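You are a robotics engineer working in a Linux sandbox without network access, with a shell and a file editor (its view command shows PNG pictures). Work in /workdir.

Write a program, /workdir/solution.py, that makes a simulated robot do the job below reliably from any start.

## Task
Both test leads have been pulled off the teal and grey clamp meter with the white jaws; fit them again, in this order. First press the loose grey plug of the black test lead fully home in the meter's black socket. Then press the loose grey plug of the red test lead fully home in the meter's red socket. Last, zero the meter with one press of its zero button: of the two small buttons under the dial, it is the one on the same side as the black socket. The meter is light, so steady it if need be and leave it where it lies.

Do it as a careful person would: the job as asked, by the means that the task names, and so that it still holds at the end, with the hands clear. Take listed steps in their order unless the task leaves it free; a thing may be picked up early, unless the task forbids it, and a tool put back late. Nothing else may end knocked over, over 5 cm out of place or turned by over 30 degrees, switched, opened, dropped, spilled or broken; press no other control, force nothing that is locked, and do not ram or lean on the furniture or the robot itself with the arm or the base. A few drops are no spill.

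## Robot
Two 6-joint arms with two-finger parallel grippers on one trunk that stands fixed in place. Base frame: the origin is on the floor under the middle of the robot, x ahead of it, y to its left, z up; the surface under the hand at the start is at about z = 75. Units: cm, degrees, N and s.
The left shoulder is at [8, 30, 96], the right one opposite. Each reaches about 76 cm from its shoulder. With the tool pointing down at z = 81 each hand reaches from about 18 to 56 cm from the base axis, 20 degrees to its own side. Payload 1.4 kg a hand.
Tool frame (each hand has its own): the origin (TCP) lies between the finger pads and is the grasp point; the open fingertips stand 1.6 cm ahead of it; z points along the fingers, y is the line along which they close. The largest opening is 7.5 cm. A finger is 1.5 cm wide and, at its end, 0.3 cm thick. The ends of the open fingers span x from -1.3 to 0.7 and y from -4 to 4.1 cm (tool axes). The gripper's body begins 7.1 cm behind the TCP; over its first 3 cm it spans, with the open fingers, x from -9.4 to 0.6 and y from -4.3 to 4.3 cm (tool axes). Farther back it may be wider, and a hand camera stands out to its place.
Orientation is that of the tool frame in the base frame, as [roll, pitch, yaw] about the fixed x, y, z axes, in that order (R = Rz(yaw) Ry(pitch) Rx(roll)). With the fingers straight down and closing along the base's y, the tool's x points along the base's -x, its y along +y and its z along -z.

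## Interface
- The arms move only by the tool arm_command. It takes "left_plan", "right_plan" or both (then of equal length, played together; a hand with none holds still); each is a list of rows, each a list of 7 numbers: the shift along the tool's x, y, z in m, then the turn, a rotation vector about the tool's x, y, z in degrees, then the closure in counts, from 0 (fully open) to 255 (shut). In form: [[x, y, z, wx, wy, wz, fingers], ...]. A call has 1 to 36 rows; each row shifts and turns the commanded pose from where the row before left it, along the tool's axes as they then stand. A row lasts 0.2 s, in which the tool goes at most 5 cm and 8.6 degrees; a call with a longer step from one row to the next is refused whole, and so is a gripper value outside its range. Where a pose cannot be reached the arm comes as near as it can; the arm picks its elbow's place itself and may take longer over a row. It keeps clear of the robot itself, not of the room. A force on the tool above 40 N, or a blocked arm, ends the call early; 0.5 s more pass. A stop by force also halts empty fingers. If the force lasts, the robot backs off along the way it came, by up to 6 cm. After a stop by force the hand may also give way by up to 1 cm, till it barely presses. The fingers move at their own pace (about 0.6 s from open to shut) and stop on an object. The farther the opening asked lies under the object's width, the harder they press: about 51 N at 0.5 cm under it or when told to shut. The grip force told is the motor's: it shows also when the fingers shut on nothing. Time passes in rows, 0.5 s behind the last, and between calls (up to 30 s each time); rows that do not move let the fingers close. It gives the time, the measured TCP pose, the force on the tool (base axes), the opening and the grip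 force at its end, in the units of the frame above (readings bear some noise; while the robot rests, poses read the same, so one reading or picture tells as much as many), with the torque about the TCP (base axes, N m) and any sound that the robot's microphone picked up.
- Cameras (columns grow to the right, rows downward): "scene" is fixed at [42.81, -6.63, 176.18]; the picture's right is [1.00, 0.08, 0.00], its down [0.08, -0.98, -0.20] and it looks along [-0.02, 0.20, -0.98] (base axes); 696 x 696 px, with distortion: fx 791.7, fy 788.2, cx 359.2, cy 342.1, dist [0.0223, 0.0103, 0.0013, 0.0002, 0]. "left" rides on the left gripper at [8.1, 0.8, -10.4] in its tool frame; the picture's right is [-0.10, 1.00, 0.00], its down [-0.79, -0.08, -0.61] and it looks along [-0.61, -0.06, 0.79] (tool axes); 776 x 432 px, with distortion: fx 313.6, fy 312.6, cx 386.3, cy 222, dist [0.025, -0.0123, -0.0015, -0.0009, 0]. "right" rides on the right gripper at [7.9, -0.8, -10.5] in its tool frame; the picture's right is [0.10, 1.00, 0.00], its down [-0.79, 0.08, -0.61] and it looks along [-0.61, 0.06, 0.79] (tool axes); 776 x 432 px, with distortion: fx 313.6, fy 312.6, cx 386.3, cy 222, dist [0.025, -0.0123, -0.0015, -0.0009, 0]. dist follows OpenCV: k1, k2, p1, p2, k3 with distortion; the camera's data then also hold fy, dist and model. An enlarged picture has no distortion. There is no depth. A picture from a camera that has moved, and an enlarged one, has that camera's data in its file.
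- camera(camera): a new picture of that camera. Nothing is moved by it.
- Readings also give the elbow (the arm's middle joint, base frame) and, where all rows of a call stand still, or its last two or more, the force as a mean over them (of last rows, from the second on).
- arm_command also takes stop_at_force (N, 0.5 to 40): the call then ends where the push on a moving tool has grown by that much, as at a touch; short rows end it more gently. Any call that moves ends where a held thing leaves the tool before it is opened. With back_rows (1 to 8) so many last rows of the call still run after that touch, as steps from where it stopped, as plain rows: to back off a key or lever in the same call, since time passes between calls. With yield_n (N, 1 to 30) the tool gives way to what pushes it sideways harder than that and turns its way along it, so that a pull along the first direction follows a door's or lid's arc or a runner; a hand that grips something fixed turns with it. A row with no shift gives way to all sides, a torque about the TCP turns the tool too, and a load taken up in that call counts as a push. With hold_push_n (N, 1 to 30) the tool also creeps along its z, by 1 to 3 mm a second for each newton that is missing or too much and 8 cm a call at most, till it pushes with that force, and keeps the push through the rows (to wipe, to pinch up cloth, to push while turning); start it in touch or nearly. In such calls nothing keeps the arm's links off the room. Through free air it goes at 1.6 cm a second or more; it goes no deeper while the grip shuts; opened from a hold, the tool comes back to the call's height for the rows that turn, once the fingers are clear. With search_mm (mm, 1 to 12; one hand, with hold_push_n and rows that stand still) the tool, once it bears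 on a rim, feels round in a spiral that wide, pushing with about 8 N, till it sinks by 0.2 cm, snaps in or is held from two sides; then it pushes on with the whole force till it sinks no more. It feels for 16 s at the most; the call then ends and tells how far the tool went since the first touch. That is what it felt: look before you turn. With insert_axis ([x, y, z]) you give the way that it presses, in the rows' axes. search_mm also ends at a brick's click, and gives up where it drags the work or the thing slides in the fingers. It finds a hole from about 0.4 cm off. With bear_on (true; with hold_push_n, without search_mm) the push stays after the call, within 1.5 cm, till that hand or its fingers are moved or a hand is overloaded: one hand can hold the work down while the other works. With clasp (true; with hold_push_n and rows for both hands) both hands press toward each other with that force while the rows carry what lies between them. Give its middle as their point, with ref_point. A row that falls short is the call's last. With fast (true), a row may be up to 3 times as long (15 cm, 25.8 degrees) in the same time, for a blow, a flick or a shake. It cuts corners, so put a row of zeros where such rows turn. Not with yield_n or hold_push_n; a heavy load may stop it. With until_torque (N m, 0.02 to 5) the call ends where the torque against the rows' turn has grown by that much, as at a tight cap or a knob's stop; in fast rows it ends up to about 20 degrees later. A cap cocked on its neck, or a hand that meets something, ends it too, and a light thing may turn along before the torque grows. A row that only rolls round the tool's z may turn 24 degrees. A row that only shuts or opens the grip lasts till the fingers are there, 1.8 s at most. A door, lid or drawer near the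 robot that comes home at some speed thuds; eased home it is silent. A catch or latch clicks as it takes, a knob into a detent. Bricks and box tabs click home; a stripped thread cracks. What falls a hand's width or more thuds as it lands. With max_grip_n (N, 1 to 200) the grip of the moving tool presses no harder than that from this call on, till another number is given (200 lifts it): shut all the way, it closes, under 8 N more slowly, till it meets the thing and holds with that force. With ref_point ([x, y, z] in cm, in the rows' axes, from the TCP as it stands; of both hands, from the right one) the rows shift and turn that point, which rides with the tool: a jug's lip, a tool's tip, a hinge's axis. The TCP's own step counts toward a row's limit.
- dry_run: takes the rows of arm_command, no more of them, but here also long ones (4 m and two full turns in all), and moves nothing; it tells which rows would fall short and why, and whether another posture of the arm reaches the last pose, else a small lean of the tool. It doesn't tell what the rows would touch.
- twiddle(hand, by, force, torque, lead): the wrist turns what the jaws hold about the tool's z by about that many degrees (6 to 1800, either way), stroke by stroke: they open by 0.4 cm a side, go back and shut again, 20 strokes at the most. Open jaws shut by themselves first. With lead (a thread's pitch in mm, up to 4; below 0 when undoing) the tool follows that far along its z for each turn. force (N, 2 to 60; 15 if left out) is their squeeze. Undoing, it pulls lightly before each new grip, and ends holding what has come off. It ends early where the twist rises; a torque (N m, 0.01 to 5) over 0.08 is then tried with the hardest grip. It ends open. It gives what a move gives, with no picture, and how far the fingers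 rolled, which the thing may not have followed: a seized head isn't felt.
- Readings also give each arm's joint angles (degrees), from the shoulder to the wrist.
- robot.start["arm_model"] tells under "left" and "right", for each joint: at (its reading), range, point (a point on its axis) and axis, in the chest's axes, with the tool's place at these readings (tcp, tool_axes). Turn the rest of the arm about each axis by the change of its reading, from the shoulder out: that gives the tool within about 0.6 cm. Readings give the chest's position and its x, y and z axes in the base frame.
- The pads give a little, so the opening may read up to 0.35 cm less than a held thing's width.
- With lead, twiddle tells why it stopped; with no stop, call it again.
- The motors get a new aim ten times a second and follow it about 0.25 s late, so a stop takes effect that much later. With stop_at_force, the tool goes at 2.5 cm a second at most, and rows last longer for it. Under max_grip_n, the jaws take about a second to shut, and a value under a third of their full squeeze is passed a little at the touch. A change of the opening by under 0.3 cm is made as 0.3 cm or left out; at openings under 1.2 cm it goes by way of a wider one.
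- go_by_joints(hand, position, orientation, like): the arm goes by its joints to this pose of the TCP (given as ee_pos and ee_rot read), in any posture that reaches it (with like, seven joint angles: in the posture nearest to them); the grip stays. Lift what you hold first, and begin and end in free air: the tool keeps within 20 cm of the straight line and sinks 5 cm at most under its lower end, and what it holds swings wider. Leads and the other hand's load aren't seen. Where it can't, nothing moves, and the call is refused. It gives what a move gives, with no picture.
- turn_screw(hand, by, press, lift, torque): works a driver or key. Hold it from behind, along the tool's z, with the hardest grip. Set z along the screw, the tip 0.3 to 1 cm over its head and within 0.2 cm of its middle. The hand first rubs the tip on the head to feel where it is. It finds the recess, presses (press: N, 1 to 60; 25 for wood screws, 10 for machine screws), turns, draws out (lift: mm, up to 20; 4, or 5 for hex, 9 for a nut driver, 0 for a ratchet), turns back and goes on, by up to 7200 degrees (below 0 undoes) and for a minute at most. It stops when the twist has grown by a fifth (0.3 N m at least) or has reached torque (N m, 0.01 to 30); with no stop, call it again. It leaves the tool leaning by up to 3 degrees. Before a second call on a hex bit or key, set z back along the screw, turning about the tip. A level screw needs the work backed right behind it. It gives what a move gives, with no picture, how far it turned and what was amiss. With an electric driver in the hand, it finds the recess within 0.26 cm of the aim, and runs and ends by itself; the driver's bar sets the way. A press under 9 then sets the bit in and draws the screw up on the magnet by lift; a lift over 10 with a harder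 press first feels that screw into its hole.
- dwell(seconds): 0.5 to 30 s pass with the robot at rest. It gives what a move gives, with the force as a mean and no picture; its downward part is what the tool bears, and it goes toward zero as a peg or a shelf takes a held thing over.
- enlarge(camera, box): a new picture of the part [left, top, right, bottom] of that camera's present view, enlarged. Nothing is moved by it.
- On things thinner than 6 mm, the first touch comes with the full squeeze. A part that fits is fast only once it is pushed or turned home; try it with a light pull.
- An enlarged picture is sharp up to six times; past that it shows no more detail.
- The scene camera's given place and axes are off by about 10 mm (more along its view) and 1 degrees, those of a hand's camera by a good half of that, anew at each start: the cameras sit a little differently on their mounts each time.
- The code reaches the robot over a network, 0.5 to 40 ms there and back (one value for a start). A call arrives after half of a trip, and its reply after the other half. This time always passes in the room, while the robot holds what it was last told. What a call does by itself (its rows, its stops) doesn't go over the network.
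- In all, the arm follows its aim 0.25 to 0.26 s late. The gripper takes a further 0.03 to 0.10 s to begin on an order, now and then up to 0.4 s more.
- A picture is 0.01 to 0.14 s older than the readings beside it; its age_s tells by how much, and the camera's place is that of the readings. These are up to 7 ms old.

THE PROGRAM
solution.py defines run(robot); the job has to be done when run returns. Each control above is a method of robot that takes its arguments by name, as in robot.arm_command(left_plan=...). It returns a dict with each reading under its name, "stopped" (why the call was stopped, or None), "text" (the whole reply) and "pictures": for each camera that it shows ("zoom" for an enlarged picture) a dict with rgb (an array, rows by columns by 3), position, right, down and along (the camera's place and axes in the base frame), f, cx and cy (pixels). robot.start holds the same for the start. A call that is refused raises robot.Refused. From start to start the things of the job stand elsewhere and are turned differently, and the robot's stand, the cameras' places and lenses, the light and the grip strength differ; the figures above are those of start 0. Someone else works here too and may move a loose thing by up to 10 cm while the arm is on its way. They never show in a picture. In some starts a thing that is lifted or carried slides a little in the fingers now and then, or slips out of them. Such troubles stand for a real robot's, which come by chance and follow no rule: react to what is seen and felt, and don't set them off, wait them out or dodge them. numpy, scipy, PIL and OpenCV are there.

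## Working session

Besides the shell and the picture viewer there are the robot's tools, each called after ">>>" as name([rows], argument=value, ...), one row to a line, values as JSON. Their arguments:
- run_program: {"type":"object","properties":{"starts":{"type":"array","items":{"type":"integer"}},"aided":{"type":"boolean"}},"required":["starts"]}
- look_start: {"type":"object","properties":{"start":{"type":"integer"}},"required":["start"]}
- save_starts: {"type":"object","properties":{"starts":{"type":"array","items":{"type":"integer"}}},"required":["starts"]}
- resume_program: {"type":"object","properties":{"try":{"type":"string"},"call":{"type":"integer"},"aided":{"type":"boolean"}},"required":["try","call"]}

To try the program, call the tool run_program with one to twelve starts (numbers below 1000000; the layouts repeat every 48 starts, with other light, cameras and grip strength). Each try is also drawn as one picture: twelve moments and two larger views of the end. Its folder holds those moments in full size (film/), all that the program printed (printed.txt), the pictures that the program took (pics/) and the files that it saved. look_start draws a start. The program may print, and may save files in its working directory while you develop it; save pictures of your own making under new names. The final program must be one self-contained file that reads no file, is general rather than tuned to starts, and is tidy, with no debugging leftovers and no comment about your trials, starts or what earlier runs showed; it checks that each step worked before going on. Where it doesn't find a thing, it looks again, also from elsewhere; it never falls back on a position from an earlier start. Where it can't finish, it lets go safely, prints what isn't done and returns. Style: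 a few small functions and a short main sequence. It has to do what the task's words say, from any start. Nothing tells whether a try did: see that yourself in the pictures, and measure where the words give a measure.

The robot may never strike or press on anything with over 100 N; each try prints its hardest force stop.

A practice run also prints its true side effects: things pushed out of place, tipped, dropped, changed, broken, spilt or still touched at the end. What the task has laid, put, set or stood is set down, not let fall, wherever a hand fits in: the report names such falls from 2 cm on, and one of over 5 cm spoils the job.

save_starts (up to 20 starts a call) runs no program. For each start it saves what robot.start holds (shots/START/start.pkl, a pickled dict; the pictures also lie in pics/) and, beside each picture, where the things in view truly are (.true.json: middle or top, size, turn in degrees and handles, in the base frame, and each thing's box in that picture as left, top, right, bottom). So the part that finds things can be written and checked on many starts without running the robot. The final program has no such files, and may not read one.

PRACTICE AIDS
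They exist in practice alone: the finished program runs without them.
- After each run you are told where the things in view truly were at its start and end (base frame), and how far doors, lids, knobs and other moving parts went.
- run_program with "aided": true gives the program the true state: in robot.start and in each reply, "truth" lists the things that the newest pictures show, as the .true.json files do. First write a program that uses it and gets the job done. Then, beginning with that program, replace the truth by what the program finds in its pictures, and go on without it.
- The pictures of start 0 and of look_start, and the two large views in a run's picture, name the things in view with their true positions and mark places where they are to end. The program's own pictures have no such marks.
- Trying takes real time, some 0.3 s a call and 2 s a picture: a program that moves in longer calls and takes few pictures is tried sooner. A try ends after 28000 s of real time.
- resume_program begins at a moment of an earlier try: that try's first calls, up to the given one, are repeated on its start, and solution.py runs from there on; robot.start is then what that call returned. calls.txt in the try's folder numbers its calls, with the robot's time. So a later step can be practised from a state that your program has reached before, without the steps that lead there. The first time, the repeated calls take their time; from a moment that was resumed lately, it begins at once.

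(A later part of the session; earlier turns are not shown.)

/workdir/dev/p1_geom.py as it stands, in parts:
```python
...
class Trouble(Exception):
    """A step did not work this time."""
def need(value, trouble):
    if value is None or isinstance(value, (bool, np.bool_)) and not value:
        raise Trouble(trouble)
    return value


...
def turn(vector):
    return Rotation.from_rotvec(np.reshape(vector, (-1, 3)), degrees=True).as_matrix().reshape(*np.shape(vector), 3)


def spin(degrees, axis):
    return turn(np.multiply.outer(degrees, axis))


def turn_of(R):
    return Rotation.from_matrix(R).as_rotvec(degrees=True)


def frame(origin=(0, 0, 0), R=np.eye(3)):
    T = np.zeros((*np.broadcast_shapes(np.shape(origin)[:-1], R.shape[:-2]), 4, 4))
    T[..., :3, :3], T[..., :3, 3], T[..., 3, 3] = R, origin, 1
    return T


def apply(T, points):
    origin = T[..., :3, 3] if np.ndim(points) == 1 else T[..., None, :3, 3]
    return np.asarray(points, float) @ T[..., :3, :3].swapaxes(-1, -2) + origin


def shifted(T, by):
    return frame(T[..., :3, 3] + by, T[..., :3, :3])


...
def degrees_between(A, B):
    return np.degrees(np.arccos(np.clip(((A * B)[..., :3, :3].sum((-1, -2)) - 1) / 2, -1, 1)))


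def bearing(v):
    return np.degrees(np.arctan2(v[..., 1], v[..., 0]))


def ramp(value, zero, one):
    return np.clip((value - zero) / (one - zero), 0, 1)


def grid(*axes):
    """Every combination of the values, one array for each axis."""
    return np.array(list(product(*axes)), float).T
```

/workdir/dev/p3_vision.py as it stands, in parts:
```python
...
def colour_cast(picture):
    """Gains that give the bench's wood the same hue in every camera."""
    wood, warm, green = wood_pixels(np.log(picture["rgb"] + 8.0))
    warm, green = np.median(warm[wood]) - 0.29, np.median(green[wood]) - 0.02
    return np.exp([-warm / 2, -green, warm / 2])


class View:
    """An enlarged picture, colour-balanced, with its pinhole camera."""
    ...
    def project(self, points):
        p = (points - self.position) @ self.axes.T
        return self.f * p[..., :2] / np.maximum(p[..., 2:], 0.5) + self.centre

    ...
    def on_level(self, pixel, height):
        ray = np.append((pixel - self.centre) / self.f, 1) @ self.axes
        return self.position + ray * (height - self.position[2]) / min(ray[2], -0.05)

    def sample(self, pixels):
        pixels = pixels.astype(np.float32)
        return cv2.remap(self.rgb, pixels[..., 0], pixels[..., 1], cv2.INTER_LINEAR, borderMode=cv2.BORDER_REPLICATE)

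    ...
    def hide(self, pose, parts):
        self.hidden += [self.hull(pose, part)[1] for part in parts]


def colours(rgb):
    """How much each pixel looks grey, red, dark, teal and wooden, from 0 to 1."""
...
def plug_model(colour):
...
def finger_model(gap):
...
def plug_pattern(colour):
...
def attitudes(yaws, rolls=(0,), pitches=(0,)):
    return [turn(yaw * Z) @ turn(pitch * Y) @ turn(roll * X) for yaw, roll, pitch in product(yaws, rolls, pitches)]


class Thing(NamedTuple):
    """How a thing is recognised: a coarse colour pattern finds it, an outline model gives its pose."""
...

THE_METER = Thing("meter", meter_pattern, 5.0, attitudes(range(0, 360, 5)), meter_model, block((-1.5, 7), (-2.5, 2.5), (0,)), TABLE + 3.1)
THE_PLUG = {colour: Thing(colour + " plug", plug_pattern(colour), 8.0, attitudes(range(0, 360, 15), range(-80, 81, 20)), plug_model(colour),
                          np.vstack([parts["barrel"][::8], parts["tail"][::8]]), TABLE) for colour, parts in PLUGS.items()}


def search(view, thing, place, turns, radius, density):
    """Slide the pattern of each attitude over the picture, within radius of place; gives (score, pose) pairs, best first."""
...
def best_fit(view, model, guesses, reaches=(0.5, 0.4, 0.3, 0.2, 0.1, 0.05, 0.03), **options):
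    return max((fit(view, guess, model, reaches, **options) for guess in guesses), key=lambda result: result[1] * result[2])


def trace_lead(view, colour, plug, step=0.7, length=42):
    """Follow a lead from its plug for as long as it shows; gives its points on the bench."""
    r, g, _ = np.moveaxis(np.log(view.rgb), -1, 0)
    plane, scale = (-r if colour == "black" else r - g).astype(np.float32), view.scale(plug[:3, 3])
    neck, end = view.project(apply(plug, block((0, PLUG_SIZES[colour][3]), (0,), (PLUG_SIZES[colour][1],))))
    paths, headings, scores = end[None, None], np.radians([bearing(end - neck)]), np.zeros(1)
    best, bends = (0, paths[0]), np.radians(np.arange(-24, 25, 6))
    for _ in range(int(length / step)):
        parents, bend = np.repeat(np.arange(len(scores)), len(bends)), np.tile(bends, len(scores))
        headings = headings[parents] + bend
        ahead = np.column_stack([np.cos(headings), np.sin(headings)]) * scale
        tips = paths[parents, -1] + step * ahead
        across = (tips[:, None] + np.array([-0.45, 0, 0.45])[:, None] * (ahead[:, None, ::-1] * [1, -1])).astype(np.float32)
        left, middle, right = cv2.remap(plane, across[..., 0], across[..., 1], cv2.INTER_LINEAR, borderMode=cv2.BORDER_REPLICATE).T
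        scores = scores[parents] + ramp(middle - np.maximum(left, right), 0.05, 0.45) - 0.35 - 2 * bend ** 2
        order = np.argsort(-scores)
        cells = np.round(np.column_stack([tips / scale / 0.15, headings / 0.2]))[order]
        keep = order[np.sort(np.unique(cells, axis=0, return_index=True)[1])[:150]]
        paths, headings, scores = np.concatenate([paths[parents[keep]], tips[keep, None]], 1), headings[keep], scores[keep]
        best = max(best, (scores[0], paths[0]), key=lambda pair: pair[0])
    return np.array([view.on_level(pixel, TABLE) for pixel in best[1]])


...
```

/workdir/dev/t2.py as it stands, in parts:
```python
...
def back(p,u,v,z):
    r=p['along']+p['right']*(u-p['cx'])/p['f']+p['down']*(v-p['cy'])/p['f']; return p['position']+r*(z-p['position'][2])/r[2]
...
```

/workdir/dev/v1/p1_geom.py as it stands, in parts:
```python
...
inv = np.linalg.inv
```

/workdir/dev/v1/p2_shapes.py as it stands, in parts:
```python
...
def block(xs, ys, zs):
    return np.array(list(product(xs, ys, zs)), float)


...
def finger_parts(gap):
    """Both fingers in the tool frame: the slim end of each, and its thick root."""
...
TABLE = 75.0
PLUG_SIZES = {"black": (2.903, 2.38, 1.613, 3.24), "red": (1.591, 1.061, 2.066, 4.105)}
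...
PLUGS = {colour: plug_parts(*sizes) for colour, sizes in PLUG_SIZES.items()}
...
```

View /workdir/viz/a.png

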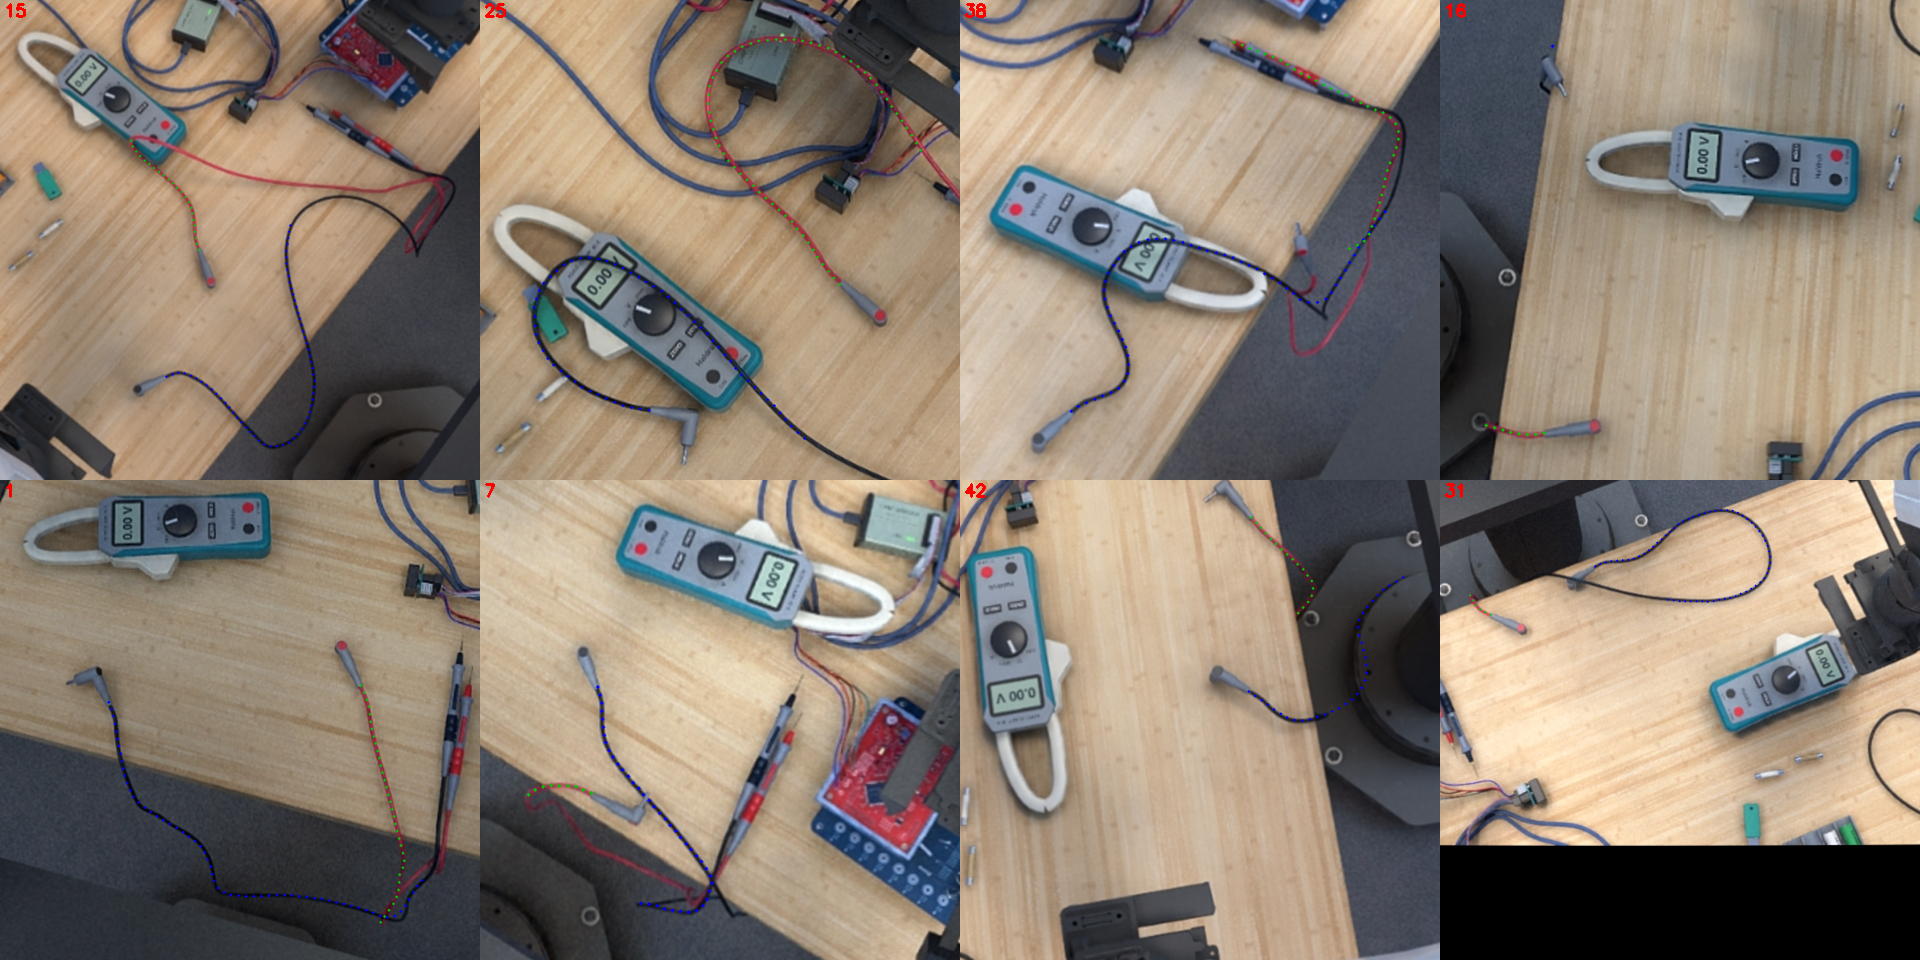

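```bash
cd /workdir; python3 -c "
import cv2,numpy as np
a=[cv2.imread(f'runs/010_start4/film/{n}.png') for n in ('00_0s','03_44s')]; print(a[0].shape)
cv2.imwrite('viz/a.png',np.hstack([cv2.resize(x,None,fx=700/x.shape[1],fy=700/x.shape[1]) for x in a]))"
```

```text
(400, 640, 3)
```

View /workdir/viz/a.png

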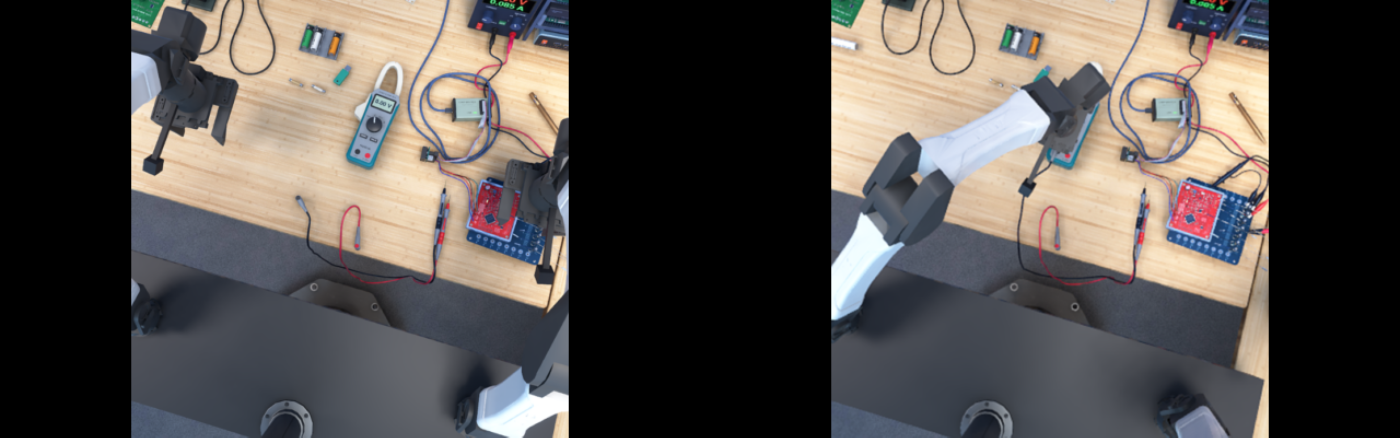

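```bash
cd /workdir; python3 - <<'EOF'
s=open('dev/p3_vision.py').read()
a=s.index('def trace_lead'); 
s=s[:a]+'''def wears_colour(view, colour, plug):
    """Whether the cap and the lead of a plug have this colour."""
    parts = PLUGS[colour]
    spots = np.vstack([0.5 * (parts[name] + parts[name].mean(0))[::8] for name in ("cap", "lead")])
    return (colours(view.sample(view.project(apply(plug, spots))[None]))["red"].mean() > 0.3) == (colour == "red")


def trace_lead(view, colour, plug):
    """Follow a lead from its plug for as long as it shows; gives its points and how clearly each one shows."""
    r, g, _ = np.moveaxis(np.log(view.rgb), -1, 0)
    plane = (r - g if colour == "red" else -np.maximum(r, g) - colours(view.rgb)["teal"]).astype(np.float32)
    neck, end = view.project(apply(plug, block((0, PLUG_SIZES[colour][3]), (0,), (PLUG_SIZES[colour][1],))))
    paths, headings, scores = np.array([[[*end, 1]]]), np.radians([bearing(end - neck)]), np.zeros(1)
    best, bends, scale = (0, paths[0]), np.radians(np.arange(-24, 25, 6)), view.scale(plug[:3, 3])
    for _ in range(60):
        parents, bend = np.repeat(np.arange(len(scores)), len(bends)), np.tile(bends, len(scores))
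        headings = headings[parents] + bend
        ahead = np.column_stack([np.cos(headings), np.sin(headings)]) * scale
        tips = paths[parents, -1, :2] + LEAD_STEP * ahead
        across = (tips[:, None] + np.array([[-0.45], [0], [0.45]]) * (ahead[:, None, ::-1] * [1, -1])).astype(np.float32)
        left, middle, right = cv2.remap(plane, across[..., 0], across[..., 1], cv2.INTER_LINEAR, borderMode=cv2.BORDER_REPLICATE).T
        marks = np.column_stack([tips, ramp(middle - np.maximum(left, right), 0.05, 0.45)])
        scores = scores[parents] + marks[:, 2] - 0.35 - 2 * bend ** 2
        order = np.argsort(-scores)
        cells = np.round(np.column_stack([tips / scale / 0.15, headings / 0.2]))[order]
        keep = order[np.sort(np.unique(cells, axis=0, return_index=True)[1])[:150]]
        paths, headings, scores = np.concatenate([paths[parents[keep]], marks[keep, None]], 1), headings[keep], scores[keep]
        best = max(best, (scores[0], paths[0]), key=lambda pair: pair[0])
    return np.array([view.on_level(mark[:2], TABLE + 1.2) for mark in best[1]]), best[1][:, 2]


def bare_spots(view):
    """Places on the bench with nothing thicker than a lead around them."""
    places = block(np.arange(24, 56, 2), np.arange(-30, 31, 2), (TABLE,))
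    scale = view.scale(places.mean(0))
    wood = cv2.blur(colours(view.rgb)["wood"], (int(1.5 * scale),) * 2) > 0.45
    room = cv2.distanceTransform(wood.astype(np.uint8), cv2.DIST_L2, 5) / scale
    columns, rows = np.clip(view.project(places), 0, view.size - 1).astype(int).T
    return places[room[rows, columns] >= min(5.5, room[rows, columns].max() - 1)]


class Link:
    """The robot's controls, with a record of what its microphone has picked up."""

    def __init__(self, robot):
        self.robot, self.start, self.sounds = robot, robot.start, ""

    def call(self, control, **arguments):
        try:
            reply = getattr(self.robot, control)(**arguments)
        except self.robot.Refused as refusal:
            raise Trouble(f"the robot refused: {refusal}")
        self.sounds += " " + str(reply.get("heard") or "")
        return reply


class Camera:
    """A camera that takes enlarged pictures of given places and finds things in them."""

    def __init__(self, link, name):
        picture = link.start["pictures"][name]
        self.link, self.name, self.cast = link, name, colour_cast(picture)
        self.size, self.f, self.centre = np.array(picture["rgb"].shape[1::-1]), picture["f"], np.array([picture["cx"], picture["cy"]])
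        self.told = frame(picture["position"], np.array([picture["right"], picture["down"], picture["along"]]).T)
        self.fix, self.hidden = np.eye(4), []

    def look(self, points, margin, covers=()):
        local = apply(inv(self.fix @ self.told), points)
        depth = np.maximum(local[:, 2:], 3)
        pixels, margin = self.f * local[:, :2] / depth + self.centre, margin * self.f / np.median(depth)
        low, high = pixels.min(0) - margin, pixels.max(0) + margin
        half = self.size / 2 * np.clip(((high - low) / self.size).max(), 1 / 6, 1)
        middle = np.clip((low + high) / 2, half, self.size - half)
        reply = self.link.call("enlarge", camera=self.name, box=[int(round(v)) for v in (*(middle - half), *(middle + half))])
        view = View(reply["pictures"]["zoom"], self.cast, self.fix)
        view.hide(np.eye(4), [*self.hidden, *covers])
        return view

    def recognise(self, thing, guess, radius, covers=(), turns=()):
        """The thing's pose if it lies within radius of the guess, turned about as guessed or as in turns; else None."""
        view = self.look(apply(guess, thing.corners), radius, covers)
        nods, yaws = grid((-6, 0, 6), range(-12, 13, 4))
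        near = spin(nods, view.axes[0]) @ guess[:3, :3] @ spin(yaws, Z)
        found = [pose for _, pose in search(view, thing, guess[:3, 3], [*near, *turns], radius, thing.density)[:5]]
        pose, share, count = best_fit(view, thing.model, [guess, frame(found[0][:3, 3], guess[:3, :3])] + found)
        return pose if share > 0.6 and count > 40 and (thing is THE_METER or wears_colour(view, thing.name, pose)) else None

    def follow(self, thing, guess, covers=()):
        """The pose of a thing that is known to within a few millimetres, or None."""
        pose, share, count = best_fit(self.look(apply(guess, thing.corners), 0.8, covers), thing.model, [guess])
        return pose if share > 0.7 and count > 40 else self.recognise(thing, guess, 3.5, covers)

    def hunt(self, thing, xs, ys, radius, covers=()):
        """Go over a grid of cells, then look closely at the likeliest places; gives the thing's pose or None."""
        views = [(self.look(cell + block((-radius, radius), (-radius, radius), (0,)), 3, covers), cell) for cell in block(xs, ys, (thing.height,))]
        for turns in thing.attitudes:
            found, tried = [pair for view, cell in views for pair in search(view, thing, cell, turns[::2], radius + 0.5, 0.7 * thing.density)], []
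            for _, guess in sorted(found, key=lambda pair: -pair[0]):
                if len(tried) < 6 and all(norm(guess[:3, 3] - place) > 3 for place in tried):
                    tried.append(guess[:3, 3])
                    pose = self.recognise(thing, guess, 2.5, covers, () if thing is THE_METER else turns)
                    if pose is not None:
                        return pose
        return None
'''
s=s.replace('''THE_METER = Thing("meter", meter_pattern, 5.0, attitudes(range(0, 360, 5)), meter_model, block((-1.5, 7), (-2.5, 2.5), (0,)), TABLE + 3.1)
THE_PLUG = {colour: Thing(colour + " plug", plug_pattern(colour), 8.0, attitudes(range(0, 360, 15), range(-80, 81, 20)), plug_model(colour),
                          np.vstack([parts["barrel"][::8], parts["tail"][::8]]), TABLE) for colour, parts in PLUGS.items()}
''','''RESTING, HANGING = attitudes(range(0, 360, 15), range(-80, 81, 20)), attitudes(range(0, 360, 15), range(-60, 61, 30), (30, 55, 80))
THE_METER = Thing("meter", meter_pattern, 5.0, [attitudes(range(0, 360, 5))], meter_model, block((-1.5, 7), (-2.5, 2.5), (0,)), TABLE + 3.1)
THE_PLUG = {colour: Thing(colour, plug_pattern(colour), 8.0, [RESTING, HANGING], plug_model(colour),
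                          np.vstack([parts["barrel"][::4], parts["tail"][::4]]), TABLE) for colour, parts in PLUGS.items()}
LEAD_STEP = 0.7
''')
s=s.replace('''    return [turn(yaw * Z) @ turn(pitch * Y) @ turn(roll * X) for yaw, roll, pitch in product(yaws, rolls, pitches)]
''','''    yaw, roll, pitch = grid(yaws, rolls, pitches)
    return spin(yaw, Z) @ spin(pitch, Y) @ spin(roll, X)
''')
open('dev/p3_vision.py','w').write(s)
EOF
cat > dev/p4_arm.py <<'EOF'


# ---------------------------------------------------------------- the arms

SHOULDER = {"left": np.array([6.0, 30, 96]), "right": np.array([6.0, -30, 96])}
OTHER = {"left": "right", "right": "left"}
LINKS, HAND, WRIST_BEND = np.array([26.39, 25.22, 7.39]), np.array([4.4, 0, 16.72]), 13.78
LIMITS = np.array([[-120, -80, 10, -84, -80, -113], [120, 100, 150, 84, 80, 113]])
PLAY = np.array([0.7, 1.6, 1.2, 1.6, 1.4, 1.2])
STIFFNESS = np.array([1.4, 1.35, 1.35, 0.135, 0.135, 0.1])
DOWN = np.diag([-1.0, 1, -1])
TIP = np.array([0.69, 0, 1.45])


def tool(origin, heading, tilt=0.0, roll=0.0):
    """A pose with the fingers down, leaning by tilt toward heading, that is, away from the hand's camera."""
    return frame(origin, spin(heading, Z) @ spin(tilt, -Y) @ spin(roll, X) @ DOWN)


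def heading_of(T):
    return bearing(np.cross(T[..., :3, 1], Z))


def joints_of(side, T):
    """Swing, shoulder, elbow, and the wrist's pitch, yaw and roll for a tool pose; the elbow is 0 if out of reach."""
    upper, fore, short = LINKS
    wrist = apply(T, -HAND) - SHOULDER[side]
    R = spin(bearing(wrist), -Z) @ T[..., :3, :3]
    pitch, yaw = np.arctan2(R[..., 0, 2], R[..., 2, 2]) % (2 * np.pi), np.arcsin(np.clip(R[..., 1, 2], -1, 1))
    out, up = norm(wrist[..., :2], axis=-1) - 2 - short * np.sin(pitch), wrist[..., 2] - short * np.cos(pitch)
    elbow = np.arccos(np.clip((out ** 2 + up ** 2 - upper ** 2 - fore ** 2) / (2 * upper * fore), -1, 1))
    shoulder = np.arctan2(out, up) - np.arctan2(fore * np.sin(elbow), upper + fore * np.cos(elbow))
    bend, roll = pitch - shoulder - elbow - np.radians(WRIST_BEND), np.arctan2(R[..., 1, 0], R[..., 1, 1])
    return np.stack([bearing(wrist), *np.degrees([shoulder, elbow, bend, yaw, roll])], -1)


def skeleton(side, joints):
    """The elbow and the two joints of the wrist."""
    slopes = np.cumsum(joints[..., 1:4] + WRIST_BEND * Z, -1)
    return apply(frame(SHOULDER[side], spin(joints[..., 0], Z)), np.cumsum(spin(slopes, Y) @ Z * LINKS[:, None], -2) + 2 * X)


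def pose_at(side, joints):
    R = spin(joints[..., 0], Z) @ spin(joints[..., 1:4].sum(-1) + WRIST_BEND, Y) @ spin(joints[..., 4], -X) @ spin(joints[..., 5], Z)
    return frame(skeleton(side, joints)[..., 2, :] + R @ HAND, R)


def leeway(side, T):
    """Degrees to the nearest joint limit; the camera meets the forearm before the wrist's own limit."""
    q = joints_of(side, T)
    margins = np.minimum((q - LIMITS[0]) * [1, 1, 0.6, 1, 1, 1], LIMITS[1] - q)
    return np.minimum(margins.min(-1), 72 + abs(q[..., 5]) / 4 - q[..., 3])


def between(A, B, share):
    step = turn_of(A[:3, :3].T @ B[:3, :3])
    return frame(A[:3, 3] + np.multiply.outer(share, B[:3, 3] - A[:3, 3]), A[:3, :3] @ spin(share, step))


def steps(A, B, length, rotation=6.0):
    count = max(norm(B[:3, 3] - A[:3, 3]) / length, degrees_between(A, B) / rotation, 1e-6)
    return list(between(A, B, np.linspace(0, 1, int(np.ceil(count)) + 1)[1:]))


def paced(path, length, rotation):
    """Poses along a path, evenly spaced by at most length and rotation, with a gentle start and end."""
    sizes = np.maximum(norm(np.diff(path[:, :3, 3], axis=0), axis=1) / length, degrees_between(path[1:], path[:-1]) / rotation) + 1e-6
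    ends = np.cumsum([0, *sizes])
    paces = np.cumsum([0.4] + [1] * int(ends[-1]) + [0.5, 0.2])
    places = np.interp(paces * ends[-1] / paces[-1], ends, np.arange(len(ends))).clip(0, len(sizes) - 1e-9)
    return [between(path[int(place)], path[int(place) + 1], place % 1) for place in places]


class Arm(Camera):
    """One arm with its camera: `aim` is the commanded pose, `pose` the one that is read, `held` that of a plug in the fingers."""

    def __init__(self, link, side):
        super().__init__(link, side)
        self.side, self.outward, self.opening = side, np.sign(SHOULDER[side][1]), 7.5
        self.mount, self.senses, self.colour, self.held = np.eye(4), np.ones(6), None, None
        self.aim = self.tool_pose(link.start)
        self.lens = inv(self.aim) @ self.told
        self.read(link.start)

    def tool_pose(self, reply):
        return frame(reply[self.side + "_ee_pos"], Rotation.from_euler("xyz", reply[self.side + "_ee_rot"], degrees=True).as_matrix())

    def read(self, reply):
        self.reply, self.pose, self.gap = reply, self.tool_pose(reply), reply[self.side + "_finger_gap"]
        self.told, self.fix = self.pose @ self.lens, self.pose @ self.mount @ inv(self.pose)
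        self.hidden = [apply(self.pose, part) for part in finger_parts(self.gap).values()]

    def play(self, poses):
        """Run through poses, one row each."""
        closure = int(np.clip(round(255 * (1 - self.opening / 7.5)), 0, 255))
        for first in range(0, len(poses), 36):
            path = np.array([self.aim, *poses[first:first + 36]])
            rows = [[*map(float, step[:3, 3] / 100), *map(float, turn_of(step[:3, :3])), closure] for step in inv(path[:-1]) @ path[1:]]
            self.read(self.link.call("arm_command", **{self.side + "_plan": rows}))
            self.aim = self.pose if self.reply["stopped"] else path[-1]
            need(not self.reply["stopped"], f"the {self.side} arm was stopped: {self.reply['stopped']}")

    def slide(self, shift, length=1.5):
        self.play(steps(self.aim, shifted(self.aim, shift), length))

    def travel(self, goal, length=4.0):
        """Through free air by the joints, never lower than on the straight way."""
        start, end = joints_of(self.side, np.array([self.aim, goal]))
        shares = np.linspace(0, 1, int(abs(end - start).max() / 2) + 3)[1:-1]
        path = pose_at(self.side, start + shares[:, None] * (end - start))
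        path[:, 2, 3] = np.maximum(path[:, 2, 3], self.aim[2, 3] + shares * (goal[2, 3] - self.aim[2, 3]))
        self.play(paced(np.array([self.aim, *path, goal]), length, 2 * length))
        if norm(self.aim[:3, 3] - self.pose[:3, 3]) > 3.5 or degrees_between(self.aim, self.pose) > 9:
            self.aim = self.pose

    def park(self):
        rest = tool((25, 45 * self.outward, 94), 35 * self.outward, 15)
        if norm(self.aim[:3, 3] - rest[:3, 3]) > 3:
            self.travel(rest)

    def settle(self, goal, way):
        """Come to rest at goal with every joint's friction taken up as for going on along way."""
        aim = self.aim @ inv(self.pose) @ goal
        joints, further = joints_of(self.side, np.array([aim, shifted(aim, way)]))
        rates = further - joints + [0.15, 0.06, 0.15, -0.06, 0, 0.5]
        self.senses = np.sign(rates - 0.3 * np.sign(rates[0]) * np.eye(6)[4])
        before = pose_at(self.side, joints - self.senses * PLAY)
        self.play(steps(self.aim, before, 1.5) + [before, *between(before, aim, np.array([0.4, 0.7, 0.9, 1, 1]))])

    def nudge(self, shift, length=0.5):
        """Shift the fingertips after settling, without turning any joint back."""
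        joints = joints_of(self.side, self.aim)
        trials = pose_at(self.side, joints + np.diag(self.senses))
        effects = np.hstack([apply(trials, TIP) - apply(self.aim, TIP), 0.02 * turn_of(trials[:, :3, :3] @ self.aim[:3, :3].T)])
        goal = pose_at(self.side, joints + self.senses * nnls(effects.T, np.append(shift, np.zeros(3)))[0])
        self.play(steps(self.aim, goal, length) + [goal])

    def grip(self, opening):
        self.opening = opening
        self.play([self.aim] * 3)

    def press(self, tip, forces, sound):
        """Bear straight down on what the tip touches, harder step by step, until the sound is heard; then ease off."""
        joints = joints_of(self.side, self.pose)
        sinks = apply(pose_at(self.side, joints), tip)[2] - apply(pose_at(self.side, joints + 0.1 * np.eye(6)), tip)[:, 2]
        for force in forces:
            if sound not in self.link.sounds:
                goal = pose_at(self.side, joints + force * sinks / 100 / np.radians(0.1) / STIFFNESS)
                self.play(steps(self.aim, goal, 0.6, 2) + [goal])
        self.play(steps(self.aim, pose_at(self.side, joints), 1, 3))
        return sound in self.link.sounds

    def calibrate(self):
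        """Find how the camera sits on its mount from the fingertips it shows, over a few backgrounds if need be."""
        self.opening, fits = 2.6, []
        for x, y, heading in ((33, 20, -30), (30, 12, -50), (38, 10, -30), (28, 26, 0)):
            if all(share < 0.85 for share, _ in fits):
                self.travel(tool((x, y * self.outward, 91), heading * self.outward, 5))
                self.fix, self.hidden = np.eye(4), []
                view = self.look(apply(self.pose, block((-1, 0.7), (-1.3, 1.3), (-0.5, 1.45))), 1.8)
                starts = self.pose @ frame(np.array([0 * X, 0.8 * X, -0.8 * X, 0.6 * Y, -0.6 * Y]))
                pose, share, _ = best_fit(view, finger_model(self.gap), starts, (1.0, 0.8, 0.5, 0.3, 0.2, 0.1, 0.05),
                                          slack=(1, 1, 1, 0.3, 0.3, 0.3), prior=self.pose)
                fits.append((share, inv(pose) @ self.pose))
        self.mount = max(fits, key=lambda pair: pair[0])[1]
        self.park()
EOF
cat > dev/t19.py <<'EOF'
for n in ('p1_geom','p2_shapes','p3_vision','p4_arm'): exec(open(f'/workdir/dev/{n}.py').read())
np.set_printoptions(precision=2, suppress=True, linewidth=170)
T=tool(np.array([[40,10,80],[50,0,82.]]),np.array([10,-40.]),np.array([10,30.]),np.array([0,10.]))
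q=joints_of('left',T); print(q, abs(pose_at('left',q)-T).max(), leeway('left',T), heading_of(T), skeleton('left',np.array([-0.3, 26.6, 0.0, 93.3, 59.5, 89.6])*0+joints_of('left',tool((39.89,30.07,88.53),0))))
print(len(paced(T,4,8)), len(steps(T[0],T[1],1.5)))
EOF
python3 dev/t19.py
```

```text
[[-29.15  36.57  83.52  38.35   6.29 -38.73]
 [-37.17  47.2   63.94  24.68   8.58   2.48]] 1.4210854715202004e-14 [43.34 32.36] [ 10.   -34.96] [[ 20.02  30.03 119.49]
 [ 44.29  30.07 112.64]
 [ 44.29  30.07 105.25]]
9 10
```

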